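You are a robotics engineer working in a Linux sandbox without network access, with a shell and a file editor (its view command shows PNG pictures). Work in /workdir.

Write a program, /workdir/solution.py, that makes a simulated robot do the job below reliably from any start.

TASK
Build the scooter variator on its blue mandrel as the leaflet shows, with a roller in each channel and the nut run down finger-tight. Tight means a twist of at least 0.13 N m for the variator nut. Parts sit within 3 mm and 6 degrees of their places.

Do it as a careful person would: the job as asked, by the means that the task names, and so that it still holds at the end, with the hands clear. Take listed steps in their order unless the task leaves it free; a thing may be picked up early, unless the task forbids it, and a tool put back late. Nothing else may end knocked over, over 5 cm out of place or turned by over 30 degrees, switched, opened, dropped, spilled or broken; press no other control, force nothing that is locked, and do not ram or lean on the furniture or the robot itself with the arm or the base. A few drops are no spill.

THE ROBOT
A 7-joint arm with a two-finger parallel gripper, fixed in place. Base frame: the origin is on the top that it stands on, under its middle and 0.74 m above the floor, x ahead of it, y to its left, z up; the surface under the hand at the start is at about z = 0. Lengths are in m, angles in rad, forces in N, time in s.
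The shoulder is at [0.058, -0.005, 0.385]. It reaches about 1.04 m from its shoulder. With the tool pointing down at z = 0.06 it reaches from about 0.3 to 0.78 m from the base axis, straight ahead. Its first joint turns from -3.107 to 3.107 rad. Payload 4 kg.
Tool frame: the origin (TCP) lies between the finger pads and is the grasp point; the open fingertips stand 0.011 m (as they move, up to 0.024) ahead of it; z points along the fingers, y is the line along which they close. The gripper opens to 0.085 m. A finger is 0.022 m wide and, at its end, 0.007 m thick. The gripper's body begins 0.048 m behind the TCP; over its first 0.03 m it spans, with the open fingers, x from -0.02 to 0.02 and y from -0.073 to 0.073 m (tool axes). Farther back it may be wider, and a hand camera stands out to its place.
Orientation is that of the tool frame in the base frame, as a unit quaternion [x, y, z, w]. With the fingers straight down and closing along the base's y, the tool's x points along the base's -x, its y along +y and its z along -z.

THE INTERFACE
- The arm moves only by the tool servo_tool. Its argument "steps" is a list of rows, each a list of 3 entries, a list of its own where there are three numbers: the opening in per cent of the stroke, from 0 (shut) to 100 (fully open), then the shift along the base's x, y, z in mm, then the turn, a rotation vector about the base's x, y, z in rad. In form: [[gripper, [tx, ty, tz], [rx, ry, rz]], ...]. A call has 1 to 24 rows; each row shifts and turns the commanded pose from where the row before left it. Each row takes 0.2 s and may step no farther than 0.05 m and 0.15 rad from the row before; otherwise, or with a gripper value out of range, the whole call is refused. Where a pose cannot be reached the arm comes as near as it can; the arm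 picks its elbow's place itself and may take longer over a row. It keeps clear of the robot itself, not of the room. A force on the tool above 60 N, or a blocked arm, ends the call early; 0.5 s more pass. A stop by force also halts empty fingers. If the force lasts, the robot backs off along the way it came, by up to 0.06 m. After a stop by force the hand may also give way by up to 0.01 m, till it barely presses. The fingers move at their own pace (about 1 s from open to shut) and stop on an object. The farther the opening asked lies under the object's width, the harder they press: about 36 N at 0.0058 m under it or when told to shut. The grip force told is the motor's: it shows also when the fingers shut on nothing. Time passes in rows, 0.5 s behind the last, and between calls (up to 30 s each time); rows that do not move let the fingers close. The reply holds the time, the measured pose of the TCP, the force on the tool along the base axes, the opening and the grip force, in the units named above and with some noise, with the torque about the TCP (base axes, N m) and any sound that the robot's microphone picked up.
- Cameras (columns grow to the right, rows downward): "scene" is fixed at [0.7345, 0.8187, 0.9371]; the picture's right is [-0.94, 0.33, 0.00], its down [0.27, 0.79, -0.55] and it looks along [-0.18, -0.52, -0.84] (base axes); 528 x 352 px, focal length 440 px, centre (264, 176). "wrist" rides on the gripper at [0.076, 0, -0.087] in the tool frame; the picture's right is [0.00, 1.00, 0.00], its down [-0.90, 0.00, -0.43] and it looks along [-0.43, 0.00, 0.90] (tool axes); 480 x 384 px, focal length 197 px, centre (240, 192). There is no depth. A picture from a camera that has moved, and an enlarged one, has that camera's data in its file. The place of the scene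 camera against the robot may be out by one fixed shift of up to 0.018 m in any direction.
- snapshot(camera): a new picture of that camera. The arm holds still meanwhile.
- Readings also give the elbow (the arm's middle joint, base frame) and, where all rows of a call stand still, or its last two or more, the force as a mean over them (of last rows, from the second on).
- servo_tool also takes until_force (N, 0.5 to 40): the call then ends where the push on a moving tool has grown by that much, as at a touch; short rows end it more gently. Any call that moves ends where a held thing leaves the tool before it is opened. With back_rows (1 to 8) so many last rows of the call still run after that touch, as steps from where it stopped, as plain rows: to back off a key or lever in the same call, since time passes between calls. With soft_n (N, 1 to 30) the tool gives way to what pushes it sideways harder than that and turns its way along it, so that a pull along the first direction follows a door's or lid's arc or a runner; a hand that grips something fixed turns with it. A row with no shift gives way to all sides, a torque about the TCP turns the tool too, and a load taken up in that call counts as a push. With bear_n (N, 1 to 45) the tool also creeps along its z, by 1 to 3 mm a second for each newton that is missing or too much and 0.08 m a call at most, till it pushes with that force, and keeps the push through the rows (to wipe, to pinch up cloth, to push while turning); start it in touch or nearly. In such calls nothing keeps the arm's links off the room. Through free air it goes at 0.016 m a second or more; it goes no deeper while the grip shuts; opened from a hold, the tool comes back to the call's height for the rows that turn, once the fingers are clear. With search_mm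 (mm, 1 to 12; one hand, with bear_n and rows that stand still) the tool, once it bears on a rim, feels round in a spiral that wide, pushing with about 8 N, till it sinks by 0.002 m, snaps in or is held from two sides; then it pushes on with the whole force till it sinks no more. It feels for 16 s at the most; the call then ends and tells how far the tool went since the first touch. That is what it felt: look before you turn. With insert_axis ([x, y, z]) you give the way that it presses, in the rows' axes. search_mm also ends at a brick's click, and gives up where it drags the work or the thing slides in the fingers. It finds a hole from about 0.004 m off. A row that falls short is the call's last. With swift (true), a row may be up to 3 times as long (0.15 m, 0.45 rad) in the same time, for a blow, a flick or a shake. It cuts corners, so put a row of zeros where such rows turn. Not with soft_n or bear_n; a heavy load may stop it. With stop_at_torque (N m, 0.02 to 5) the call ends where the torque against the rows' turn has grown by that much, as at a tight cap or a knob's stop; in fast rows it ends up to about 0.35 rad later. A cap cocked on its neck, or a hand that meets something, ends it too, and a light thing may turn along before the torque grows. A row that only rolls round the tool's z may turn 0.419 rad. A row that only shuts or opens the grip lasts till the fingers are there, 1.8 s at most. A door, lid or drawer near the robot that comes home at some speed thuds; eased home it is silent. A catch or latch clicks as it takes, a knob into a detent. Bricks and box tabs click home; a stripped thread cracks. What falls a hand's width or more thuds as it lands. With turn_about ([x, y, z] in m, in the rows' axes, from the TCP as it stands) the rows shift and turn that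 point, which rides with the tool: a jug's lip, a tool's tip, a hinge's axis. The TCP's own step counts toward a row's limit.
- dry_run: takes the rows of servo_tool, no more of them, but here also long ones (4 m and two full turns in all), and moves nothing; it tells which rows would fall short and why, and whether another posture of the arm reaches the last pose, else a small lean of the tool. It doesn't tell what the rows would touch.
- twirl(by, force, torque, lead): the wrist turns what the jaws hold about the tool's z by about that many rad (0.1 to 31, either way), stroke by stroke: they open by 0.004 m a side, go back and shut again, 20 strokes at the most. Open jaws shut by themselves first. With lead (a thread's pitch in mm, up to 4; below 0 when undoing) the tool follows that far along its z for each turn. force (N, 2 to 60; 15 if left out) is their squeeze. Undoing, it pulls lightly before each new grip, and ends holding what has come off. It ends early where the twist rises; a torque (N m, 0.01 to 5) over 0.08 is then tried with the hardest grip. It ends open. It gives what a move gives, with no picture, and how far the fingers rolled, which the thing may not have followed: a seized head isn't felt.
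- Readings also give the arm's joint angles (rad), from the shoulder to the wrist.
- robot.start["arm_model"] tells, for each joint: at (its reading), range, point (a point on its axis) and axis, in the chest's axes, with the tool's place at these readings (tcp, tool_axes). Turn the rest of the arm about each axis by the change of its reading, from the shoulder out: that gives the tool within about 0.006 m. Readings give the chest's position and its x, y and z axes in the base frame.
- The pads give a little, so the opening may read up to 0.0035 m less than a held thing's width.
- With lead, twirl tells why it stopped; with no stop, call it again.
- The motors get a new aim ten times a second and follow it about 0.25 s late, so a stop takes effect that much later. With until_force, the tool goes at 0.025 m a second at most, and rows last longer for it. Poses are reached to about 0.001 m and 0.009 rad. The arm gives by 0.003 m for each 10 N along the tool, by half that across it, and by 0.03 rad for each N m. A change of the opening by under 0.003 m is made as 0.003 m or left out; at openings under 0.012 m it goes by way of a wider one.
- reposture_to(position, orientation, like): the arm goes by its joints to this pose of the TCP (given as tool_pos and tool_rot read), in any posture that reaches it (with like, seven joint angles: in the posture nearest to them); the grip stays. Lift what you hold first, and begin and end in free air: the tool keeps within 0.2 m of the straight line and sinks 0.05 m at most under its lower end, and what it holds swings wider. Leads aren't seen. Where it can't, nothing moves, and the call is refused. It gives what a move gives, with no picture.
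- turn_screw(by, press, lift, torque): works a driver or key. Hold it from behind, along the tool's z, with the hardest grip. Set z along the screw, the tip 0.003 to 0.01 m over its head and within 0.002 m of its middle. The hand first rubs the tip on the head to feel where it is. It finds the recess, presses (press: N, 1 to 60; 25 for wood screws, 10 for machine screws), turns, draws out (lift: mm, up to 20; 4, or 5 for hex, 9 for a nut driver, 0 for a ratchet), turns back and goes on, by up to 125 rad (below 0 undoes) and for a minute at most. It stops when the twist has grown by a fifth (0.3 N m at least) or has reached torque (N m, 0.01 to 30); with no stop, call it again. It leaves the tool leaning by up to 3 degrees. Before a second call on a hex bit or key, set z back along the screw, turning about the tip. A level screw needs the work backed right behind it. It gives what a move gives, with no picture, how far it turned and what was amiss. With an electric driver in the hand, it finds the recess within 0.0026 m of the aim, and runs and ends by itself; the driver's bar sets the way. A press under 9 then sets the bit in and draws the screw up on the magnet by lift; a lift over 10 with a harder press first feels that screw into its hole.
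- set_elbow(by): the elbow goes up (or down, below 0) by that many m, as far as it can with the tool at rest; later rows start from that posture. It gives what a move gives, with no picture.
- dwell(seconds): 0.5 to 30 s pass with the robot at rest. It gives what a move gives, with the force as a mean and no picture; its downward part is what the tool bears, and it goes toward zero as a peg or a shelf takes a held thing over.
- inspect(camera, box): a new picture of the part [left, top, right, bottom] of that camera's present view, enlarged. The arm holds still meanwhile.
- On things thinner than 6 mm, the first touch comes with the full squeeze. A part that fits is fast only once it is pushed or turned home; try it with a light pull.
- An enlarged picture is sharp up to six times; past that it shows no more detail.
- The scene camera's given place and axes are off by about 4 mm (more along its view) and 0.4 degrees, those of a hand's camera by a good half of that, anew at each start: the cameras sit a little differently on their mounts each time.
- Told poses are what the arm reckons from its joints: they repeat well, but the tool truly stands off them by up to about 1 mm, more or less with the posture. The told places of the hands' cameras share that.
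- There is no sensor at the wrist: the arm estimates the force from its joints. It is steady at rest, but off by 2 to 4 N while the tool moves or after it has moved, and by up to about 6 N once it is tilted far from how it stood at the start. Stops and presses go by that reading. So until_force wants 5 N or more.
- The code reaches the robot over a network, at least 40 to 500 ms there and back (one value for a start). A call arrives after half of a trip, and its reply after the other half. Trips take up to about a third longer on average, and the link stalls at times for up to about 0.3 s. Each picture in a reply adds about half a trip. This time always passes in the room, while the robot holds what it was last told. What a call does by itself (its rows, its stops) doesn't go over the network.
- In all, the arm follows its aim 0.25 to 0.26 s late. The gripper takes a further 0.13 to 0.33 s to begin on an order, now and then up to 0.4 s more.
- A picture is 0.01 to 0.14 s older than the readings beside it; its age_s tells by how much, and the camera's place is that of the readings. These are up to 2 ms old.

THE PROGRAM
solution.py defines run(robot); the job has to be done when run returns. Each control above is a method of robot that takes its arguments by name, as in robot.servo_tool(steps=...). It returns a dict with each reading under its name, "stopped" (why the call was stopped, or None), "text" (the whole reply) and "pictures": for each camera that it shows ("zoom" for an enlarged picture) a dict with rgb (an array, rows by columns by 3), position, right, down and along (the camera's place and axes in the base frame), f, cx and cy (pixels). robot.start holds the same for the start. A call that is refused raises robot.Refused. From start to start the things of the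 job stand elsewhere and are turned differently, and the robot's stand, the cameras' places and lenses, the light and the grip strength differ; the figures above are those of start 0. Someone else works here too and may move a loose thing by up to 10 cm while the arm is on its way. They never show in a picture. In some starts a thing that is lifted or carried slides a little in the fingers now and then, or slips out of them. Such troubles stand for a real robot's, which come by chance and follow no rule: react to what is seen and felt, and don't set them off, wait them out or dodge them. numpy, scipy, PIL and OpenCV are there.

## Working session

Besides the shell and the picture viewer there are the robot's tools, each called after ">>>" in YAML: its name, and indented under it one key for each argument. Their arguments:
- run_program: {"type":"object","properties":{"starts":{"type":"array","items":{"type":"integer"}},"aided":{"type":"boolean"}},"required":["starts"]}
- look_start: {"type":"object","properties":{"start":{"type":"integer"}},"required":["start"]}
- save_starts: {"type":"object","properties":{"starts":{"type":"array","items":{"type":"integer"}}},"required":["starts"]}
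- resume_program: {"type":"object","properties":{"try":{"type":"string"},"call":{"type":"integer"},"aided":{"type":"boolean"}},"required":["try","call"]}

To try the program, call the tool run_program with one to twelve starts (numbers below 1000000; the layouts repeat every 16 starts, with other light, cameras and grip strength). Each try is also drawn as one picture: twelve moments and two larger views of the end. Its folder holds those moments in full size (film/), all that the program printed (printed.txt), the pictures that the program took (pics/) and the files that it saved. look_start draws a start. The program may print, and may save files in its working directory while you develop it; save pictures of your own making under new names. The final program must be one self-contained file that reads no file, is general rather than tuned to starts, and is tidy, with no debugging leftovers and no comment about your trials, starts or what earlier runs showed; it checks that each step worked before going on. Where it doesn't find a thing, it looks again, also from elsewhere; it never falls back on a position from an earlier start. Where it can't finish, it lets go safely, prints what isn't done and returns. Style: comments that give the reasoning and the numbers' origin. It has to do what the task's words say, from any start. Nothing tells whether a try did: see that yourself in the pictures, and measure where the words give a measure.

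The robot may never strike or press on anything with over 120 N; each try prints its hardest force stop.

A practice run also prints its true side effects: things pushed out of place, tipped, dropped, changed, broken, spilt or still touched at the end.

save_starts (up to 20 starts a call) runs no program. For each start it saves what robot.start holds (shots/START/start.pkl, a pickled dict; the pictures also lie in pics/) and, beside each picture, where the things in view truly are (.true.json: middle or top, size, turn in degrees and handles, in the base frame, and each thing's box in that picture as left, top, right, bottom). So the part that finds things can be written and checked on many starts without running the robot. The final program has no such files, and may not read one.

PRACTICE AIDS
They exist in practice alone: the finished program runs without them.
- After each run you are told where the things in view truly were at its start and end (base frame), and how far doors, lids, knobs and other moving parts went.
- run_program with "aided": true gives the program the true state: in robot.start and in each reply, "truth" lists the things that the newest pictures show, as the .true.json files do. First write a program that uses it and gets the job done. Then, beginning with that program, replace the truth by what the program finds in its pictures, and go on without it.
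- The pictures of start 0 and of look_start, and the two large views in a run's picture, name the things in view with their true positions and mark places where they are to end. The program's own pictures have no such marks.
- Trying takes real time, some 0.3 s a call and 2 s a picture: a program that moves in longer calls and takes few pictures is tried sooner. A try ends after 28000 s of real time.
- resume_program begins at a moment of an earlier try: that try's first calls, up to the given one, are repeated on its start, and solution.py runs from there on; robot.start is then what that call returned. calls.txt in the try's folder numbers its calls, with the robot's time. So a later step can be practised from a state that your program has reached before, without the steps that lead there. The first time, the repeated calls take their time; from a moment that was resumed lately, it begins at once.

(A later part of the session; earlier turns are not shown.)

```bash
cd /workdir && cat src/50_bench.py src/60_grips.py
```

```text
# ---------------------------------------------------------------------------------------------
# The bench: what lies where, and where there is room for the hand
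# ---------------------------------------------------------------------------------------------

# How a part looks from above: the radius of the largest circle in its patch of colour (mm), its
# chroma less the bench's, its log lightness less the bench's, and the patch's height (mm).
LOOKS = {DOG: (21.6, -0.20, 0.26, -0.21, 8), FINNED: (58.1, -0.21, 0.24, 0.40, 10),
         SHIM: (14.7, 0.12, -0.28, 0.27, 15), BOSS: (13.2, -0.19, 0.20, 0.25, 25),
         SLIDING: (60.2, -0.20, 0.24, 0.07, 23), ROLLER: (10.5, -0.05, -0.55, 0.34, 11),
         RAMP: (41.0, -0.05, -0.32, 0.31, 5), GUIDE: (7.5, 0.50, 0.16, 0.13, 11),
         COLLAR: (12.6, -0.55, 0.54, 0.08, 10), WASHER: (14.6, -0.21, 0.20, 0.55, 15),
         NUT: (11.7, -0.04, -0.31, 0.07, 8)}
HUES = {SHIM: "yellow", ROLLER: "yellow", RAMP: "yellow", NUT: "yellow", GUIDE: "red", COLLAR: "blue"}
BENCH_CHROMA = np.array([0.22, -0.21])   # the brown top in neutral light; measured anew in a run
WALL = 0.34                              # the leaflets' stands are about 0.3 m high


def misfit(part, features):
    """How unlike the part a patch is, in squared spreads."""
    expected = np.array(LOOKS[part][:4])
    return float((((features - expected) / [1.2 + 0.05 * expected[0], 0.09, 0.1, 0.2]) ** 2).sum())


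def drum(centre, radius, height):
    """Points round an upright cylinder that stands on the bench."""
    return np.array([[*(centre + radius * heading(k * np.pi / 8))[:2], z]
                     for k in range(16) for z in (0, height)])


class Sighting:
    """A patch of colour on the bench that may be a part, averaged over the pictures that show it."""

    def __init__(self, p, features, weight):
        self.p, self.features, self.weight = p, features, weight
        self.alone = 1.0        # the share of bare bench round it
        self.setbacks = 0

    @property
    def kind(self):
        return min(LOOKS, key=lambda part: misfit(part, self.features))

    @property
    def height(self):
        return self.kind.height + (0.014 if self.kind in (SHIM, WASHER) else 0.005)

    def merge(self, other):
        self.weight += other.weight
        self.alone = max(self.alone, other.alone)
        self.p = self.p + (other.p - self.p) * other.weight / self.weight
        self.features = self.features + (other.features - self.features) * other.weight / self.weight


class Bench:
    """Sightings of loose things, and a height map of everything else."""

    ORIGIN, CELL, CELLS = np.array([-0.7, -0.8]), 0.004, 480
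    LEVELS = np.r_[0, 0.008, 0.017, np.arange(0.03, 0.155, 0.015), 0.2, 0.25, 0.3, WALL]

    def __init__(self):
        self.chroma = BENCH_CHROMA
        self.sightings = []
        self.heights = self.gaps = None

    def learn_colour(self, pictures, radii):
        """Closes in on the commonest chroma near the one known so far."""
        chroma = np.vstack([picture.chroma[::4, ::4].reshape(-1, 2) for picture in pictures])
        for radius in radii:
            near = chroma[np.linalg.norm(chroma - self.chroma, axis=1) < radius]
            self.chroma = np.median(near, 0) if len(near) else self.chroma

    def bare(self, picture, coolest, also=False):
        """The pixels that show the bench, with its shadows and wooden racks. coolest bounds the
        shift toward grey: sheen and shadows reach 0.14, the wall in shade begins at 0.08."""
        red, blue = np.moveaxis(cv2.GaussianBlur(picture.chroma, (0, 0), 0.8) - self.chroma, 2, 0)
        labels = ndimage.label(((np.hypot(red, blue) < 0.17) & (blue - red < coolest * 1.41)) | also)[0]
        # Small brown patches are drawings on the leaflets.
        return (labels > 0) & (np.bincount(labels.ravel())[labels] > 3000)

    @staticmethod
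    def hues(colour):
        """Masks of the parts' colours, from the chroma less the bench's."""
        red, blue = colour[..., 0], colour[..., 1]
        cool = (blue - red) / 1.41
        return {"blue": (cool > 0.5) & (blue > 0.25), "red": (red > 0.25) & (blue > -0.1),
                "yellow": (blue < -0.19) & (red > -0.3),
                "grey": (cool > 0.13) & (cool < 0.5) & (blue > 0.45 * cool)}

    def hue_mask(self, picture, part):
        return self.hues(picture.chroma - self.chroma)[HUES.get(part, "grey")]

    def hue_share(self, picture, fit, others):
        """How much of the fitted part's outline is filled with the part's hue."""
        edges = visible_edges(picture, fit.part, fit.pose, others)[0]
        if len(edges) < 10:
            return 0.0
        return self.hue_mask(picture, fit.part)[picture.silhouette([fit.pose.apply(edges)])].mean()

    def sight(self, picture, known=()):
        """Brings the sightings up to date. known are bodies that aren't loose parts."""
        cell, cells, z = 0.0015, 600, 0.012
        origin = picture.camera.p[:2] - cell * cells / 2
        hand = [picture.tool.apply(box_corners(*box)) for box in hand_boxes(picture.width)[:8]]
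        layers = np.dstack([picture.chroma - self.chroma, np.log(picture.smooth.mean(2) + 4),
                            ~picture.silhouette([*hand, *known]), picture.smooth.max(2) > 245,
                            self.bare(picture, 0.12)])
        grid = picture.on_grid(layers, origin, cell, cells, z)
        framed, shown, glare = grid[..., 2] > 1.4, grid[..., 3] > 0.99, grid[..., 4] > 0.5
        bare, hues = grid[..., 5] > 0.5, self.hues(grid)
        rows, columns = np.indices(bare.shape)

        def surroundings(centre, radius):
            u, v = np.round(centre).astype(int)
            reach = int(1.4 * radius + 12)
            window = np.s_[max(v - reach, 0):max(v + reach, 0), max(u - reach, 0):max(u + reach, 0)]
            return window, np.hypot(columns[window] - u, rows[window] - v)

        for old in self.sightings[:]:
            radius = old.features[0] * MM / cell
            at = picture.on_plane(picture.project(old.p), z)[:2]
            window, distance = surroundings((at - origin) / cell, radius)
            inside = distance < radius
            if inside.sum() > 2.5 * radius ** 2:
                # Glare can bleach metal to the bench's hue, but leaves it the lighter.
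                light = grid[window][..., 2]
                empty = (bare & shown)[window] & (light < np.median(light) + 0.25)
                if empty[inside].mean() > 0.85:
                    self.sightings.remove(old)
        taken = []
        for mask in hues.values():
            for centre, radius in inscribed_circles(mask & shown, cell):
                window, distance = surroundings(centre, radius)
                inside = (distance < radius - 0.5) & mask[window]
                # The ramp plate's rim lies 13 mm outside the circle between its notches.
                large = radius * cell > 0.03
                rim = radius + (9 if large and mask is hues["yellow"] else 1)
                ring = (np.abs(distance - rim - 5) < 2) & shown[window]
                bench, other = ring & bare[window], ring & (mask | hues["grey"])[window]
                # A part has bare bench round it, unlike a leaflet's corner or its drawings.
                if (inside.sum() < 5 or not framed[window][distance < radius + 2].all()
                        or bench.sum() < max(0.35 * ring.sum(), 20, (2 - large) * other.sum())
                        or any(np.linalg.norm(centre - c) < r + 0.5 * radius for c, r in taken)):
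                    continue
                features = np.r_[radius * cell / MM, np.median(grid[window][inside][:, :3], 0)]
                features[3] -= np.median(grid[window][bench][:, 2])
                new = Sighting(np.r_[origin + centre * cell, z], features, 0.0)
                if misfit(new.kind, features) < 16:
                    taken.append((centre, radius))
                    new.p = picture.on_plane(picture.project(new.p), LOOKS[new.kind][4] * MM)
                    way = picture.camera.p - new.p
                    # Near and steep views without glare count most.
                    new.weight = (way[2] / (way @ way)) ** 4 * (1.1 - glare[window][inside].mean())
                    new.alone = bench.sum() / ring.sum()
                    self.add(new)

    def add(self, new):
        for old in self.sightings:
            if (flat_distance(old.p, new.p) < 0.008 + 0.4 * new.features[0] * MM
                    and np.linalg.norm(old.features[1:3] - new.features[1:3]) < 0.3):
                return old.merge(new)
        self.sightings.append(new)

    def forget(self, point, radius):
        self.sightings = [old for old in self.sightings if flat_distance(old.p, point) > radius]

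    def near(self, point, radius):
        """The sightings within radius of the point, nearest first."""
        return sorted((s for s in self.sightings if flat_distance(s.p, point) < radius),
                      key=lambda s: flat_distance(s.p, point))

    def candidates(self, part, near):
        """The sightings that may be this part, likeliest first. near is where it is expected."""
        def doubt(sighting):
            own = misfit(part, sighting.features)
            return (2 * own - misfit(sighting.kind, sighting.features) + 10 * (1 - sighting.alone)
                    + 2 * sighting.setbacks + (flat_distance(sighting.p, near) / 0.2) ** 2)

        return sorted((s for s in self.sightings if misfit(part, s.features) < 16), key=doubt)

    def chart(self, pictures, known):
        """Wherever a picture shows bare bench, the line of sight is free. So each cell is as high
        as the lowest level that such a line crosses, and a cell that none crosses is a wall."""
        grid = self.ORIGIN, self.CELL, self.CELLS
        heights = np.full((self.CELLS, self.CELLS, 2), WALL)
        votes = np.zeros((3, self.CELLS, self.CELLS))
        loose = [drum(s.p, s.kind.radius + 0.005, s.height) for s in self.sightings
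                 if s.alone > 0.85]
        for picture in pictures:
            colour = cv2.GaussianBlur(picture.chroma, (0, 0), 0.8) - self.chroma
            accounted = picture.silhouette([*known, *loose])
            free = [ndimage.binary_erosion(self.bare(picture, coolest, accounted), border_value=1)
                    for coolest in (0.07, 0.14)]
            for level in self.LEVELS[self.LEVELS < 0.16]:
                crossed = picture.on_grid(np.dstack(free), *grid, level) > 0.9
                heights[crossed] = np.minimum(heights[crossed], level)
            # Racks are nearly the bench's colour, and what lies on them can be seen past.
            wood = (colour[..., 1] < -0.07) & (colour[..., 0] < 0.06) & ~accounted
            for vote, mask, level in zip(votes, (wood | True, wood, ~free[1]), (0.01, 0.005, 0.014)):
                vote += picture.on_grid(mask, *grid, level)
        # Shadows are as cool as the wall in shade, but they only make low bumps on the map.
        strict, lenient = np.moveaxis(heights, 2, 0)
        labels = ndimage.label(strict > 0.01)[0]
        heights = np.where(np.isin(labels, labels[strict > 0.07]), strict, lenient)
        for vote, height in zip(votes[1:], self.LEVELS[1:]):
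            heights = np.maximum(heights, height * (vote > 0.6 * votes[0] + 0.1))
        self.set_heights(heights)

    def set_heights(self, heights):
        # Most walls are leaflets, which lean back by 20 degrees, or just the bench's edge.
        leaning = np.maximum(self.spacing(heights > 0.02) / np.tan(20 * DEG), 0.017)
        self.heights = heights
        self.gaps = [np.array([self.spacing(chart <= level) for level in self.LEVELS])
                     for chart in (heights, np.minimum(heights, leaning))]

    def claim(self, fit):
        """Takes a part off the map, where it stands if it was overlooked in the first sweep."""
        rows, columns = np.indices(self.heights.shape) * self.CELL
        x, y = fit.middle[:2] - self.ORIGIN
        outside = np.hypot(columns - x, rows - y) - fit.part.radius
        if fit.share > 0.8 and (self.heights[outside < 0] > 0.01).mean() > 0.5:
            self.set_heights(self.heights * (outside > 0.008))

    def spacing(self, mask):
        """For each cell, the distance to the nearest one outside the mask."""
        steps = cv2.distanceTransform(mask.astype(np.uint8), cv2.DIST_L2, 5)
        return np.clip((steps - 0.5) * self.CELL, 0, 1)

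    def gap(self, points, leaning=False):
        """The least level distance from the points to anything on the map."""
        column, row = np.clip(np.round((points[:, :2] - self.ORIGIN) / self.CELL).astype(int),
                              0, self.CELLS - 1).T
        level = np.maximum(np.searchsorted(self.LEVELS, points[:, 2]) - 1, 0)
        return float(self.gaps[leaning][level, row, column].min())


def inscribed_circles(mask, cell):
    """Centres and radii (in cells) of the locally largest circles in the mask, largest first.
    They tell touching things apart. Bores, up to 800 mm^2, are filled in first."""
    holes = ndimage.label(~mask)[0]
    filled = mask | (np.bincount(holes.ravel())[holes] * cell ** 2 < 8e-4)
    depth = cv2.distanceTransform(filled.astype(np.uint8), cv2.DIST_L2, 5)
    smooth = cv2.GaussianBlur(depth, (0, 0), 1.5)
    peaks = (smooth >= cv2.dilate(smooth, np.ones((5, 5)))) & (depth * cell > 0.005)
    peaks &= depth * cell < 0.07
    return [(np.array([u, v]), float(depth[v, u]))
            for v, u in sorted(np.argwhere(peaks), key=lambda at: -smooth[tuple(at)])]


# ---------------------------------------------------------------------------------------------
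# How the parts lie and how they are held
# ---------------------------------------------------------------------------------------------

ON_SIDE = turn([0, np.pi / 2, 0])
UPSIDE_DOWN = turn([np.pi, 0, 0])
REST_HEIGHT = 0.014

# How high over a part's underside the fingers end, best first (mm): as deep as the part and its
# seat allow, so that it can slide a little and still be held. The large parts are wider than
# the jaws and are held by their hubs; shim and washer stand out over their rails.
FINGER_FLOORS = {DOG: (1, 4), FINNED: (21.2,), SHIM: (-6.5, -3), BOSS: (12,), SLIDING: (22.4,),
                 ROLLER: (1.5, 5), RAMP: (7.5,), GUIDE: (9,), COLLAR: (2, 5), WASHER: (-6.5, -3),
                 NUT: (4,)}
GRIP_WIDTHS = {DOG: 45.4, FINNED: 30.2, SHIM: 30.2, BOSS: 24, SLIDING: 36.2, ROLLER: 20,
               RAMP: 30.2, GUIDE: 18, COLLAR: 26, WASHER: 28.2, NUT: 22}


def stances(part):
    """The ways in which the part can lie, the usual one first."""
    on_flange = turn([0, 103 * DEG, 0])
    attitudes = {ROLLER: [ON_SIDE, np.eye(3)], BOSS: [np.eye(3), ON_SIDE],
                 COLLAR: [np.eye(3), ON_SIDE],
                 NUT: [np.eye(3), UPSIDE_DOWN, on_flange, on_flange @ turn(30 * DEG * UP)],
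                 GUIDE: [np.eye(3), UPSIDE_DOWN, ON_SIDE, ON_SIDE.T, turn([np.pi / 2, 0, 0]),
                         turn([-np.pi / 2, 0, 0])]}
    poses = [part.stance(R) for R in attitudes.get(part, [np.eye(3)])]
    return [upright(REST_HEIGHT * UP), *poses] if part in (SHIM, WASHER) else poses


def lying_ways(part, stance):
    """The stance turned every way that makes a difference."""
    return spun(part, stance, None if abs(stance.R[2, 2]) > 0.7 else part.period or np.pi)


def righted(part, pose):
    """Rings and the dog are the same either way up: the description whose z points upward."""
    if part in (DOG, SHIM, BOSS, COLLAR, WASHER, ROLLER) and pose.R[2, 2] < 0:
        return pose @ Pose(2 * part.middle, UPSIDE_DOWN)
    return pose


def quarter_turns(part, pose):
    """How many quarter turns the part lacks to lie as it is built in."""
    turns = int(round(righted(part, pose).lean / (np.pi / 2)))
    return 1 - turns if part is ROLLER else turns


def slant_of(part, pose):
    """The turn by which a part that lies face up is out of level, if by over 3 degrees."""
    pose = righted(part, pose)
    return np.cross(UP, pose.R[:, 2]) * (3 * DEG < pose.lean < 45 * DEG)


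def closing_lines(part, pose):
    """The level directions along which the jaws can close on the part, each with its width."""
    width = 2 * part.radius if part is NUT and pose.lean > 1 else GRIP_WIDTHS[part] * MM
    if part is GUIDE:
        lines = [(pose.R[:, 1], width), (pose.R[:, 0], 0.014)]
    elif abs(pose.R[2, 2]) > 0.7:
        lines = [(heading(pose.yaw + angle), width)
                 for angle in np.arange(0, np.pi - 0.01, part.period if part in (DOG, NUT) else 15 * DEG)]
    else:
        lines = [(np.cross(UP, pose.R[:, 2]), width)]
        lines += [(pose.R[:, 2], part.height)] if part is ROLLER else []
    return [(bearing(line), width) for line, width in lines if abs(line[2]) < 0.5]


def fingertips_at(point, yaw, tilt, width):
    """The tool pose that has the middle of the fingertips at the point."""
    R = tool_axes(yaw, tilt)
    return Pose(point - tip_z(width) * R[:, 2], R)


def pinch(fit, yaw, tilt, width, floor, reach=np.inf, rise=0.0013):
    """The tool pose whose pads end at height floor and cover the part's middle. Tilted pads touch
    it where their edge has risen by rise; their other corner goes at most reach beyond it."""
    sine, cosine = abs(np.sin(tilt)), np.cos(tilt)
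    inset = min(PAD_HALF_WIDTH * cosine, rise * cosine / max(sine, 1e-6))
    ahead = min(2 * PAD_HALF_WIDTH * cosine - inset, reach) - PAD_HALF_WIDTH * cosine
    tips = fit.middle + np.sign(tilt) * ahead * heading(yaw)
    return fingertips_at(np.array([*tips[:2], floor + PAD_HALF_WIDTH * sine]), yaw, tilt, width)


class Grip:
    """A way to take a part: the tool's pose, the part's width there, and the turn about the
    closing line that is to follow before it is set down again (None if it is built in as held).
    A part that is taken askew turns between the jaws, down to its least width. The tips advance
    as they close, so pressing on by 0.7 mm lets them just brush what lies below."""

    def __init__(self, tool, width, cost, turn_over=None, least=None, press=0.0007):
        self.tool, self.width, self.cost, self.turn_over = tool, width, cost, turn_over
        self.least, self.press = least or width, press
        self.opening, self.way_out = width + 0.012, None


def grips(fit):
    """All grips on the part where it lies, with a cost for being less sure than the best."""
    part, slant = fit.part, slant_of(fit.part, fit.pose)
    pose = righted(part, fit.pose).turned(-slant, fit.middle)
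    outline = pose.apply(part.corners)
    bottom, lacking = outline[:, 2].min(), quarter_turns(part, pose)
    tilts, lines = np.arange(-40, 61, 5) * DEG, closing_lines(part, pose)
    for (line, width), side, tilt in itertools.product(lines, (1, -1), tilts):
        yaw = line + side * np.pi / 2
        proper = np.isclose(width, part.height if part is ROLLER else GRIP_WIDTHS[part] * MM)
        if lacking == 0 and proper and part is ROLLER:
            # Its middle lies on the tool's axis, so that any tilt will do for the channel.
            for cost, depth in ((0, 0.004), (0.4, 0.0015), (3, -0.002)):
                tips = fit.middle + depth * tool_axes(yaw, tilt)[:, 2]
                yield Grip(fingertips_at(tips, yaw, tilt, width), width, cost)
        elif lacking == 0 and proper:
            for cost, floor in enumerate(FINGER_FLOORS[part]):
                tool = pinch(fit, yaw, tilt, width, max(bottom, 0) + floor * MM)
                yield Grip(tool.turned(slant, fit.middle), width, 0.4 * cost)
            if part in (SHIM, WASHER) and abs(tilt) > 29 * DEG:
                # Off its rails, upright pads ride over so thin a ring; their corners bite.
                tool = pinch(fit, yaw, tilt, width, max(bottom, 0) + 0.0006, rise=0.0003)
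                yield Grip(tool.turned(slant, fit.middle), width, 1.0, press=0.0022)
        elif lacking and not -29 * DEG < tilt < 44 * DEG:
            # A quarter turn later the camera has to be clear of the bench, too.
            # The side that the fingers point to comes to lie below.
            ahead = np.sign(tilt) * heading(yaw)
            if quarter_turns(part, pose.turned(np.cross(UP, ahead) * np.pi / 2, fit.middle)) < lacking:
                reach = ((outline - fit.middle) @ ahead).max() - 0.002
                tool = pinch(fit, yaw, tilt, width, bottom + 0.002, reach)
                yield Grip(tool, width, 0.0, -np.sign(tilt) * np.pi / 2)
    if part not in (ROLLER, GUIDE, NUT, COLLAR, BOSS, DOG):
        return
    # Out of a tight spot, a small part can be taken in any way and set down where there is room.
    least, height = min(width for _, width in lines), np.ptp(outline[:, 2])
    floors = (0.001, 0.004, height / 2 - 0.002, height - 0.0045)
    for yaw in lines[0][0] + np.arange(0, 360, 15) * DEG:
        width = np.ptp(outline @ heading(yaw + np.pi / 2))
        askew = min(abs(wrap(yaw + np.pi / 2 - line, np.pi)) for line, _ in lines)
        for tilt, floor, (cost, reach) in itertools.product(tilts, floors, enumerate((0.011, 0.006))):
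            tool = pinch(fit, yaw, tilt, width, bottom + floor, reach)
            yield Grip(tool, width, askew + cost + 100 * floor, 0.0, least)
```

```bash
cd /workdir && sed -n 1,270p src/70_job.py
```

```text
# ---------------------------------------------------------------------------------------------
# Getting about, looking, taking and putting down
# ---------------------------------------------------------------------------------------------

TRAVEL_HEIGHTS = (0.23, 0.31, 0.4)   # of the TCP: over the shaft, or if need be over a leaflet
CARRY = 0.062            # under a carried part; the tallest loose one is 42 mm high
CARRY_STEP = 0.012       # per row, or 0.06 m/s
STACK = 0.061            # the radius of the built variator, with 3 mm to spare
BY_STACK = 0.12          # from the shaft; what is lost nearer than this may land on the stack
HOVER = 0.045            # the last look at a part is taken from so far over the grip
TOUCH = 7.0              # N; the force estimate wanders by up to 4 N in a move
DETOUR = 4.0             # the cost of setting a part down and taking it anew
SURE = 0.5               # the share of its edges that a part has to show
ON_BENCH = (0.01, 0.01, 0.0004, 0.004, 0.004, 0.3)      # spreads of a fit: x, y, z and turns
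ASLANT = (0.01, 0.01, 0.001, 0.1, 0.1, 0.3)
ANYHOW = (0.01, 0.01, 0.01, 0.3, 0.3, 0.3)
IN_HAND = (0.003, 0.003, 0.002, 0.05, 0.05, 0.05)


class Hand:
    """The arm and its camera, with what is known of the bench."""

    def __init__(self, robot):
        self.arm = Arm(robot)
        self.eye, self.bench = Eye(self.arm), Bench()
        self.mandrel = None
        self.built = []          # (part, pose) of all that sits on the mandrel
        self.held = None         # a Fit in the tool frame
        self.grip = None
        self.balked = []         # tool poses of grips that came to nothing
        self.rests = {}          # for shim and washer: their place on the rails, and the rails
        self.left_at = None      # where the part that is wanted was last let go of or lost

    def pose_of(self, part):
        return next((pose for other, pose in self.built if other is part), None)

    def stack_top(self):
        return max((pose.p[2] + part.height for part, pose in self.built), default=0.0)

    def on_stack(self, point):
        return flat_distance(point, self.mandrel.p) < STACK and point[2] > 0.034

    def outward(self, point):
        """The level direction from the shaft to a point at or under the rim of what is built
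        on it; None for any other point."""
        near = self.pose_of(FINNED) and flat_distance(point, self.mandrel.p) < STACK + 0.025
        return heading(bearing(point - self.mandrel.p)) if near and not self.on_stack(point) else None

    def fixed(self):
        return [(MANDREL, self.mandrel), *self.built] if self.mandrel else []

    def bodies(self):
        """The mandrel and what is built on it, as convex bodies with 3 mm to spare."""
        if not self.mandrel:
            return []
        plate = self.mandrel.apply(box_corners((-0.064, -0.047, 0), (0.064, 0.047, 0.012)))
        stack = [pose.apply(drum(np.zeros(3), part.radius + 0.003, part.height))
                 for part, pose in self.built]
        return [plate, drum(self.mandrel.p, 0.011, 0.15), *stack]

    def obstacles(self, spare=None, under=False):
        """What the hand has to clear on its way down to the bench, but for the part spared.
        under leaves free the room below the stack, for a hand that comes from the side."""
        if spare and self.on_stack(spare.middle):
            return self.fixed()
        things = [(MANDREL, self.mandrel)] if self.mandrel else []
        things += [(cylinder(part.radius, pose.p[2] + part.height, pose.p[2] if under else -0.1),
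                    upright(pose.p * [1, 1, 0]))
                   for part, pose in self.built if part not in (ROLLER, GUIDE)]
        for sighting in self.bench.sightings:
            if not spare or flat_distance(sighting.p, spare.middle) > spare.part.radius + 0.004:
                radius = sighting.kind.radius + (0.002 if sighting.kind is ROLLER else 0)
                things.append((cylinder(radius, sighting.height), upright(sighting.p * [1, 1, 0])))
        return things

    def crowding(self, tool, width, things):
        """0 where the hand has ample room, more where it has less, infinite where it would touch."""
        points = tool.apply(hand_points(width))
        if points[:, 2].min() < 0 or self.arm.posture(tool) is None:
            return np.inf
        gap, cost = 1.0, 0.0
        if self.bench.gaps:
            gap = self.bench.gap(points) - 0.002
            if gap <= 0:
                gap, cost = self.bench.gap(points, leaning=True) - 0.002, 3.0
        for part, pose in things:
            near = points[points[:, 2] < pose.p[2] + part.height + 0.012]
            if gap > 0 and len(near) and flat_distance(tool.p, pose.p) < 0.4:
                gap = min(gap, part.distance(pose.local(near)).min() - 0.0005)
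        return cost + 2 * max(1 - gap / 0.012, 0) ** 2 if gap > 0 else np.inf

    def awkwardness(self, tool):
        """A small cost for postures far from the plain one."""
        yaw, tilt = tool_angles(tool.R)
        return 0.3 * (wrap(yaw - self.arm.polar(tool.p)[1]) / np.pi) ** 2

    def within_reach(self, tool):
        above = self.arm.overhead(tool, TRAVEL_HEIGHTS[0])
        return bool(above) and self.arm.posture(tool) is not None and self.arm.reaches(tool)

    def bulk(self):
        """Points on the hand and on what it holds, in the tool frame."""
        load = [self.held.pose.apply(self.held.part.corners)] if self.held else []
        return np.vstack([hand_points(self.arm.width), *load])

    def passes(self, tool, margin=0.015):
        """Whether the hand and what it holds are over the loose parts and clear of all else."""
        points = tool.apply(self.bulk())
        low = points[points[:, 2] < MANDREL.height + margin]
        return (points[:, 2].min() > CARRY - 0.012
                and (not self.bench.gaps or self.bench.gap(points, leaning=True) > 0.01)
                and all((part.distance(pose.local(low)) > margin).all()
                        for part, pose in self.fixed()))

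    def can_swing(self, tool):
        joints = self.arm.posture(tool)
        return joints is not None and all(map(self.passes, self.arm.way_to(joints)))

    def creep(self, goal):
        """Goes level and slowly toward the goal while the way is free. Returns whether it was."""
        stops, way = [self.arm.aim], (goal.p - self.arm.aim.p) * [1, 1, 0]
        count, last = int(np.linalg.norm(way) / CARRY_STEP) + 1, self.arm.posture(self.arm.aim)
        for _ in range(count):
            tool = stops[-1].shifted(way / count)
            joints = self.arm.posture(tool)
            # Joints that would have to jump are near the wrist's singular pose.
            if (last is None or joints is None or np.abs(joints - last).max() > 0.15
                    or not self.passes(tool, 0.008)):
                del stops[max(len(stops) - 3, 1):]       # leaves room to turn the hand
                break
            stops, last = [*stops, tool], joints
        if flat_distance(stops[0].p, stops[-1].p) > 0.001:
            self.go(stops[-1], step=CARRY_STEP)
        return len(stops) > count

    def carry(self, goal):
        """Takes the held part toward the goal low and slowly, so that it won't fall hard or roll
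        far if it slips, and climbs only as it must: over the stack, or over the shaft. Returns
        whether it has come over the goal."""
        under = -min((self.bulk() @ pose.R[2]).min() for pose in (self.arm.aim, goal))
        over_stack = max(self.stack_top() + 0.012, goal.p[2] - under)
        turned = False
        for level in (CARRY, CARRY, over_stack, MANDREL.height + 0.016):
            if self.arm.aim.p[2] > level + under + 0.05:
                continue
            self.rise(level + under)
            there = self.creep(goal)
            tool = Pose(self.arm.aim.p, goal.R)
            if not turned and self.can_swing(tool):
                self.arrive(self.arm.swing(tool), tool)
                turned = True
            if there and turned:
                return True
        return False

    def travel(self, goal):
        """Straight up, across by the joints and straight down to the goal."""
        if self.held and self.carry(goal):
            return self.go(goal)
        above = None
        for height in TRAVEL_HEIGHTS:
            above = self.arm.overhead(goal, height) or above
            if not above:
                raise Setback("the place is out of reach")
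            self.rise(height)
            if self.can_swing(above):
                break
        self.arrive(self.arm.swing(above), above)
        if np.linalg.norm(above.p - goal.p) > 0.001:
            self.go(goal)

    def rise(self, height, step=0.03):
        tool = self.arm.aim
        if tool.p[2] < height - 0.005:
            self.go(self.arm.overhead(tool, height) or tool.shifted(UP * (height - tool.p[2])),
                    step=step)

    def go(self, goal, step=0.03):
        self.arrive(self.arm.move(goal, step=step), goal)

    def arrive(self, stopped, goal):
        log('  go t', self.arm.reading['time'], 'miss', (self.arm.tool.p - goal.p) / MM, Rotation.from_matrix((self.arm.tool.inverse() @ goal).R).magnitude() / DEG, 'j', self.arm.joints, 'z', goal.p[2], stopped or '')  # dbg
        if self.held and not self.holding():
            raise Setback("it slipped out")
        if stopped:
            raise Setback(stopped)

    def lower(self, goal, force=TOUCH):
        """Moves gently toward the goal till something is touched. Returns the height left."""
        stopped = self.arm.move(goal, step=0.005, until_force=force)  # dbg
        log('  lower', (stopped or '')[:60], 'miss', (self.arm.tool.p - goal.p) / MM, self.arm.reading['ft_force'])  # dbg
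        #: self.arm.move(goal, step=0.005, until_force=force)
        self.arrive(None, goal)
        return self.arm.tool.p[2] - goal.p[2]

    def holding(self):
        """The pads give by up to 3.5 mm; empty jaws go on shutting."""
        return self.arm.width > self.grip.width - 0.004

    def view(self, point, slant, distance, side=0.0):
        """Brings the camera to see the point from that distance, about so far from the vertical,
        and if it can from that side (0 is the robot's)."""
        azimuth, things = self.arm.polar(point)[1], self.obstacles()
        options = []
        for swing, tilt, off in itertools.product(range(-135, 136, 45), range(-25, 46, 10), (0, 14, 28)):
            R = tool_axes(azimuth + swing * DEG, tilt * DEG)
            angle = (tilt + off) * DEG - CAMERA_DIP
            along = np.sin(angle) * heading(azimuth + swing * DEG) - np.cos(angle) * UP
            wanted = np.sin(slant) * heading(azimuth + side) - np.cos(slant) * UP
            cost = 5 * np.linalg.norm(along - wanted) + abs(swing) / 200 + abs(tilt - 10) / 100 + off / 100
            options.append((cost, Pose(point - distance * along - R @ CAMERA_AT, R)))
        for _, tool in sorted(options, key=lambda option: option[0]):
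            if self.crowding(tool, self.arm.width, things) < 0.01 and self.within_reach(tool):
                return self.travel(tool)
        raise Setback("there is no room to look at it")

    def glance(self):
        picture = self.eye.wide()
        self.bench.sight(picture, self.bodies())
        return picture

    def sweep(self, azimuth, spread, twist=0.0):
        """Takes overlapping pictures from 0.52 m up, in three arcs about the robot."""
        pictures = []
        for ring, (radius, tilt, step) in enumerate(((0.33, 0, 32), (0.47, 11, 22), (0.61, 24, 17))):
            count = int(spread * (1 - 0.2 * ring) / (step * DEG) + 0.5)
            for k in range(-count, count + 1)[::1 - 2 * (ring % 2)]:
                at = azimuth + k * step * DEG + twist / 3
                R = tool_axes(at + twist, tilt * DEG)
                tool = Pose(self.arm.at_polar(radius, at, 0.52) - R @ CAMERA_AT, R)
                if self.within_reach(tool):
                    with suppress(Setback):      # a picture from short of the aim will do as well
                        self.travel(tool)
                    pictures.append(self.glance())
        return pictures

    def look_round_mandrel(self):
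        """What lies close to the stack is hidden by it from most sides."""
        for side in (0, 1.3, 2.6, -2.6, -1.3):
            with suppress(Setback):
                self.view(self.mandrel.p + 0.03 * UP, 25 * DEG, 0.36, side)
                self.glance()

    def measure(self, picture, part, near):
        """Fits the part, lying in any of its ways, within 16 mm of a point."""
        fits = [Fit(part, upright(near))]
        for rank, stance in enumerate(stances(part)):
            seen_at = picture.on_plane(picture.project(near), stance.apply(part.middle)[2])
            start = stance.shifted(seen_at * [1, 1, 0])
            if MANDREL.distance(self.mandrel.local([*seen_at[:2], 0.004])[None]) < 0:
                start = start.shifted(PLATE_TOP * UP)
            for guess in search(picture, part, lying_ways(part, start), 0.016, self.fixed()):
                fit = refine([picture], part, guess, ON_BENCH, self.fixed())
                fit.worth -= 0.1 * abs(fit.worth) * (rank > 0)
                fits.append(fit)
        level = best_fit(fits)
        if part in (DOG, FINNED, SLIDING, RAMP) and level.share < 0.85:
            # A disc that has fallen may lean on whatever it fell on.
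            guesses = [part.stance(turn(heading(side) * lean * DEG) @ level.pose.R)
                       .shifted(level.middle * [1, 1, 0])
                       for side in np.arange(0, 360, 45) * DEG for lean in (6, 12, 19)]
            for guess in search(picture, part, guesses, 0.012, self.fixed()):
                fit = refine([picture], part, guess, ASLANT, self.fixed())
                fit.worth -= 0.15 * abs(fit.worth)
                fits += [fit] * (fit.pose.lean > 3 * DEG)
        return best_fit(fits)

    def locate(self, part, picture, point, reach, side):
```

```bash
cd /workdir && sed -n 270,540p src/70_job.py
```

```text
    def locate(self, part, picture, point, reach, side):
        """Fits a part that may have fallen on or against something, in any attitude. Its matches
        in one picture slide along the line of sight till they match in a second one, too."""
        self.view(point, 35 * DEG, 0.26, side)
        pictures, fits = [picture, self.eye.close(point, reach + part.radius + 0.01)], []
        attitudes = [pose.R for stance in stances(part) for pose in lying_ways(part, stance)]
        attitudes += list(Rotation.random(300, random_state=0).as_matrix())     # 15 degrees apart
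        guesses = [Pose(point - R @ part.middle, R) for R in attitudes]
        twins = [pose.apply(part.corners) for other, pose in self.built if other is part]
        for first, second in (pictures, pictures[::-1]):
            hue = self.bench.hue_mask(first, part) & ~first.silhouette(twins)
            within = ndimage.binary_dilation(ndimage.binary_opening(hue, iterations=2), iterations=6)
            for guess in search(first, part, guesses, reach, keep=12, within=within):
                sight = unit(guess.apply(part.middle) - first.camera.p)
                slid = [guess.shifted(sight * depth * MM) for depth in np.arange(-30, 31, 1.5)]
                for pose in search(second, part, slid, 0.001, keep=1):
                    # Which edges show depends on the pose, so it is fitted twice.
                    pose = refine(pictures, part, pose, ANYHOW, self.fixed()).pose
                    fits.append(refine(pictures, part, pose, ANYHOW, self.fixed()))
        fit = best_fit([fit for fit in fits if self.plausible(pictures, fit)])
        for shown in pictures: dbg('locate', shown, fit or best_fit(fits), self.fixed(), bool(fit), fit and fit.pose.lean / DEG)  # dbg
        return fit

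    def plausible(self, pictures, fit):
        """Whether the fit has edges and hue enough, and lies in neither the bench nor the stack."""
        part, corners = fit.part, fit.pose.apply(fit.part.corners)
        # A few edges that peep out from behind the stack prove nothing.
        edges = fit.share > 0.58 and fit.worth > 0.06 * part.spacing * len(part.points)
        # From above, glare bleaches the polished shim. But the finned face's hub has its shape.
        hue = part is SHIM and not self.on_stack(fit.middle) or any(
            self.bench.hue_share(picture, fit, self.fixed()) > 0.3 for picture in pictures)
        sunk = min(other.distance(pose.local(corners)).min() for other, pose in self.fixed())
        return edges and hue and min(sunk, corners[:, 2].min()) > -0.003

    def look_on_stack(self, part, height, side):
        """Returns the part's fit and the picture if it lies on the stack or hangs on the shaft,
        within 30 mm of that height."""
        point = np.array([*self.mandrel.p[:2], height])
        self.view(point, 10 * DEG, 0.26, side + np.pi)
        picture = self.eye.close(point, STACK + 0.015)
        fit = self.locate(part, picture, point, STACK, side)
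        return (fit, picture) if fit and self.on_stack(fit.middle) else None

    def examine(self, part, sighting, side):
        """Looks closely at a sighting. Returns the part's fit and the picture if that is it."""
        slant, outward = 15 * DEG, self.outward(sighting.p)
        if outward is not None:
            slant, side = 30 * DEG, bearing(-outward) - self.arm.polar(sighting.p)[1] + wrap(side) / 4
        self.view(sighting.p, slant, 0.33, side)
        self.glance()
        if sighting not in self.bench.sightings:
            return None
        picture = self.eye.close(sighting.p, part.radius + 0.03)
        fit = self.measure(picture, part, sighting.p)
        rivals = [self.measure(picture, other, sighting.p) for other in LOOKS if other is not part
                  and misfit(other, sighting.features) < misfit(part, sighting.features) + 8]
        dbg('find', picture, fit, self.fixed(), fit.worth / part.spacing / len(part.points), [(r.part.name, round(float(r.share), 2)) for r in rivals])  # dbg
        # The other kits, which have like parts, begin about 0.4 m from the mandrel.
        far = flat_distance(fit.middle, self.mandrel.p)
        if self.left_at is not None:
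            far = min(far, 0.3 + flat_distance(fit.middle, self.left_at))
            if part.radius < 0.02 and max(each.share for each in (fit, *rivals)) < 0.8:
                tumbled = self.locate(part, picture, sighting.p, 0.02, side + 0.8)
                if tumbled and tumbled.share > max(0.65, *(each.share for each in (fit, *rivals))):
                    return tumbled, picture
        sure = fit.share > np.interp(far, [0.3, 0.5], [0.58, 0.75])
        if sure and self.plausible([picture], fit) and best_fit([fit, *rivals]) is fit:
            return fit, picture
        return None

    def find(self, part):
        """Returns the part's fit and the picture that this came from."""
        for round_ in range(4):
            tried, near = [], self.mandrel.p if self.left_at is None else self.left_at
            if self.built and self.left_at is not None and (
                    round_ or flat_distance(near, self.mandrel.p) < BY_STACK):
                # A ring that cocks does so at the shaft's taper, 0.124 m up.
                height = 0.124 if round_ % 2 else self.stack_top() - 0.005
                with suppress(Setback):
                    if found := self.look_on_stack(part, height, 1.3 * (-1) ** (round_ // 2)):
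                        return found
            while len(tried) < 4 + 2 * round_:
                sighting = next((s for s in self.bench.candidates(part, near) if s not in tried), None)
                if not sighting:
                    break
                tried.append(sighting)
                with suppress(Setback):
                    if found := self.examine(part, sighting, 2.0 * (round_ + sighting.setbacks)):
                        self.bench.claim(found[0])
                        return found
                sighting.setbacks += 1
            self.look_round_mandrel()
            self.sweep(self.arm.polar(self.mandrel.p)[1], (55 + 15 * round_) * DEG, (-1) ** round_ * 0.5)
        raise GiveUp(f"no {part.name} was found")

    def choose_grip(self, fit, further, rest=()):
        """The best grip that has room. further gives the cost of building the part in from a
        grip; where that can't be done, the grip only serves to set the part down elsewhere."""
        outward, ways, rated = self.outward(fit.middle), [], []
        if outward is None or flat_distance(fit.middle, self.mandrel.p) > STACK + fit.part.radius:
            ways.append((HOVER * UP, [0], [*self.obstacles(fit), *rest]))
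        if outward is not None:      # from under the stack's rim the way leads out sideways
            ways.append((0.04 * outward + 0.03 * UP, np.linspace(0, 1, 5),
                         [*self.obstacles(fit, under=True), *rest]))
        for grip in sorted(grips(fit), key=self.plain_cost):
            cost, crowding = self.plain_cost(grip), np.inf
            if len(rated) >= 6 and cost > rated[5][0]:
                break
            if self.crowding(grip.tool, grip.width, ways[-1][2]) == np.inf:
                continue
            for (way, stations, things), play in itertools.product(ways, (0.012, 0.006)):
                tight = 0.5 * (play < 0.01) + max(
                    self.crowding(grip.tool.shifted(way * k), grip.width + play, things)
                    for k in stations)
                if tight < crowding:
                    crowding, grip.opening, grip.way_out = tight, grip.width + play, way
            if crowding == np.inf:
                continue
            if grip.turn_over is None:
                onward = further(grip)
                if onward == np.inf:
                    grip.turn_over, onward = 0.0, DETOUR
                cost += onward
            rated = sorted([*rated, (cost + crowding, grip)], key=lambda pair: pair[0])
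        for cost, grip in rated:
            if self.within_reach(grip.tool):
                log('  grip', 'cost', cost, 'yaw/tilt', wrap(tool_angles(grip.tool.R)[0] - self.arm.polar(grip.tool.p)[1]) / DEG, tool_angles(grip.tool.R)[1] / DEG, 'open', grip.opening, 'turn', grip.turn_over, 'r', self.arm.polar(grip.tool.p)[0])  # dbg
                return grip
            self.balked.append(grip.tool)
        return None

    def plain_cost(self, grip):
        tilt = tool_angles(grip.tool.R)[1]
        cost = grip.cost + self.awkwardness(grip.tool)
        cost += 3 * sum(flat_distance(tool.p, grip.tool.p) < 0.015
                        and np.linalg.norm(tool.R - grip.tool.R) < 0.4 for tool in self.balked)
        if grip.turn_over:
            return cost + abs(abs(tilt) - 45 * DEG)
        return cost + (tilt / (30 * DEG)) ** 2 + DETOUR * (grip.turn_over is not None)

    def look_closer(self, fit):
        """From just over the part, its size also tells whether it lies on a rack, 5 to 8 mm up."""
        part = fit.part
        picture = self.eye.close(fit.middle, part.radius + 0.015)

        def fits(lift, spread):
            guesses = search(picture, part, [fit.pose.shifted(lift * UP)], 0.006, self.fixed(), keep=2)
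            return [refine([picture], part, guess, spread, self.fixed()) for guess in guesses]

        raised = [new for new in fits(0.006, ASLANT) if new.middle[2] > fit.middle[2] + 0.004]
        again = best_fit(fits(0, ASLANT if slant_of(part, fit.pose).any() else ON_BENCH) + raised)
        dbg('hover', picture, again, self.fixed(), again and (again.middle - fit.middle) / MM)  # dbg
        if not again or again.share < 0.6:
            raise Setback("it isn't where it was")
        return again

    def take(self, fit, grip):
        """Looks again from just over the part, grips it and lifts it."""
        part = fit.part
        self.balked.append(grip.tool)        # till it has worked
        self.arm.set_width(grip.opening)
        self.travel(grip.tool.shifted(grip.way_out))
        again = self.look_closer(fit)
        change = again.pose @ fit.pose.inverse()
        if part.period == 0 and abs(fit.pose.R[2, 2]) > 0.7:
            tool = grip.tool.shifted(again.middle - fit.middle)
        else:
            tool = grip.tool.turned(change.yaw * UP, fit.middle).shifted(again.middle - fit.middle)
        self.go(tool.shifted(0.6 * grip.way_out))
        if self.lower(tool.shifted(-grip.press * UP)) > grip.press + 0.0013:
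            raise Setback("the fingers met something")
        self.grip = grip
        self.arm.set_width(0.0)
        log('  closed', self.arm.width / MM, 'for', grip.width / MM, self.arm.reading['grip_force'])  # dbg
        if not grip.least - 0.004 < self.arm.width < grip.width + 0.0015:
            raise Setback("the fingers didn't close on it")
        if grip.least < grip.width:
            grip.width = self.arm.width
        self.balked.pop()
        self.bench.forget(again.middle, part.radius + 0.004)
        pose = self.arm.tool.inverse() @ righted(part, again.pose)
        self.held = Fit(part, pose.shifted([0, -pose.apply(part.middle)[1], 0]))
        lifted = self.arm.aim.shifted(grip.way_out)
        self.go(self.arm.overhead(lifted, 0.0) or lifted, step=0.012)

    def look_in_hand(self):
        """Measures how the part sits between the fingers, where it may have slid or swung."""
        part, tool = self.held.part, self.arm.tool
        expected = tool @ self.held.pose
        middle, across = expected.apply(part.middle), tool.R[:, 1]
        picture = self.eye.close(middle, part.radius + 0.01)
        slid = [expected.shifted(-UP * depth * MM) for depth in range(-4, 15)]
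        guesses = [expected, *search(picture, part, slid, 0.0008, self.fixed()),
                   *search(picture, part, [expected], 0.006, self.fixed(), keep=2)]
        fit = None
        for then in (lambda pose: [pose.turned(across * angle * DEG, tool.apply(0.02 * UP))
                                   for angle in range(-18, 19, 3)], partial(spun, part), None):
            fits = [refine([picture], part, guess, IN_HAND, self.fixed()) for guess in guesses]
            # Whatever else it does, it stays midway between the jaws.
            fit = best_fit([fit for fit in fits if abs((fit.middle - tool.p) @ across) < 0.0014] + [fit] * bool(fit))
            if then:
                guesses = search(picture, part, then(fit.pose if fit else expected), 0.002, self.fixed(), keep=2)
        if not fit or fit.share < 0.35:
            dbg('hand', picture, best_fit(fits), self.fixed(), 'FAILED')  # dbg
            raise Setback("it can't be made out in the fingers")
        # One picture tells distance only by size, good to 0.15 mm of the radius. So along the
        # line of sight, what was known before counts too; the height only if it hasn't slid.
        sight, moved = fit.middle - picture.camera.p, fit.middle - middle
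        has_slid = abs(np.cross(unit(sight), moved) @ across) > 0.0012
        pull = sight / np.array([0.0007, 0.0007, 0.005 if has_slid else 0.0003]) ** 2
        pose = fit.pose.shifted(-sight * (pull @ moved) / (pull @ sight + (part.radius / 0.00015) ** 2))
        change = picture.tool.inverse() @ pose
        dbg('hand', picture, fit, self.fixed(), (change.apply(part.middle) - self.held.middle) / MM, Rotation.from_matrix(change.R @ self.held.pose.R.T).as_rotvec() / DEG, 'SLID' * bool(has_slid))  # dbg
        self.held = Fit(part, change)
        return picture

    def let_go(self):
        self.arm.set_width(self.grip.width + 0.004)
        self.held = None

    def clear_places(self, tilt):
        """Tool poses of that tilt for setting the held part on the bench, roomy and near ones first."""
        part, held, things, spots = self.held.part, self.held.pose, self.obstacles(), []
        if part in self.rests:       # it is gripped best from there
            place, rails = self.rests[part]
            tools = [upright(place, yaw) @ held.inverse() for yaw in np.arange(0, 360, 10) * DEG]
            rated = [(self.crowding(tool, self.grip.width + 0.005, things + rails)
                      + self.awkwardness(tool), tool) for tool in tools]
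            yield from (tool for cost, tool in sorted(rated, key=lambda pair: pair[0])
                        if cost < np.inf and self.within_reach(tool))
        azimuth = self.arm.polar(self.mandrel.p)[1]
        for radius, swing in itertools.product(np.arange(0.32, 0.66, 0.03), np.arange(-0.9, 0.9, 0.06)):
            spot = self.arm.at_polar(radius, azimuth + swing, 0.005)
            # Tall things stand off farther, since the hand is wider than its fingers.
            room = min(self.bench.gap(spot[None]), self.bench.gap(spot[None] + 0.07 * UP) - 0.07,
                       flat_distance(spot, self.mandrel.p) - 0.11,
                       *(other.distance(pose.local(spot[None]))[0] for other, pose in things))
            if room > part.radius + 0.01:
                far = sum(flat_distance(spot, to) for to in (self.mandrel.p, self.arm.aim.p))
                spots.append((min(room - part.radius, 0.05) - 0.05 * (far + abs(radius - 0.5)), spot))
        for _, spot in sorted(spots, key=lambda option: -option[0]):
            for swing in (0, np.pi / 2, -np.pi / 2):
                R = tool_axes(self.arm.polar(spot)[1] + swing, tilt)
                # Whichever is lower, the part or the fingertips, comes down on the bench.
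                points = np.vstack([held.apply(part.corners), hand_points(self.grip.width)])
                tool = Pose([*(spot - R @ self.held.middle)[:2], -(points @ R[2]).min()], R)
                if (self.crowding(tool.shifted(0.001 * UP), self.grip.width + 0.005, things) < 1
                        and self.within_reach(tool)):
                    yield tool

    def put_aside(self):
        """Sets the held part down where there is room all round, turned over if its grip says
        so. Failing that, it goes back to where it came from."""
        part, tilt = self.held.part, tool_angles(self.grip.tool.R)[1] + (self.grip.turn_over or 0)
        tool, way_out = next(self.clear_places(tilt), None), HOVER * UP
        if not tool:
            tool, way_out = self.grip.tool, self.grip.way_out
            self.balked.append(tool)
        log('  aside', tool.p, tool_angles(tool.R)[1] / DEG)  # dbg
        self.travel(tool.shifted(way_out))
        self.lower(tool.shifted(-0.002 * UP))
        self.left_at = (self.arm.tool @ self.held.pose).apply(part.middle)
        self.bench.add(Sighting(self.left_at, np.array(LOOKS[part][:4]), 1.0))
        self.let_go()
        self.go(tool.shifted(way_out), step=0.012)
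```

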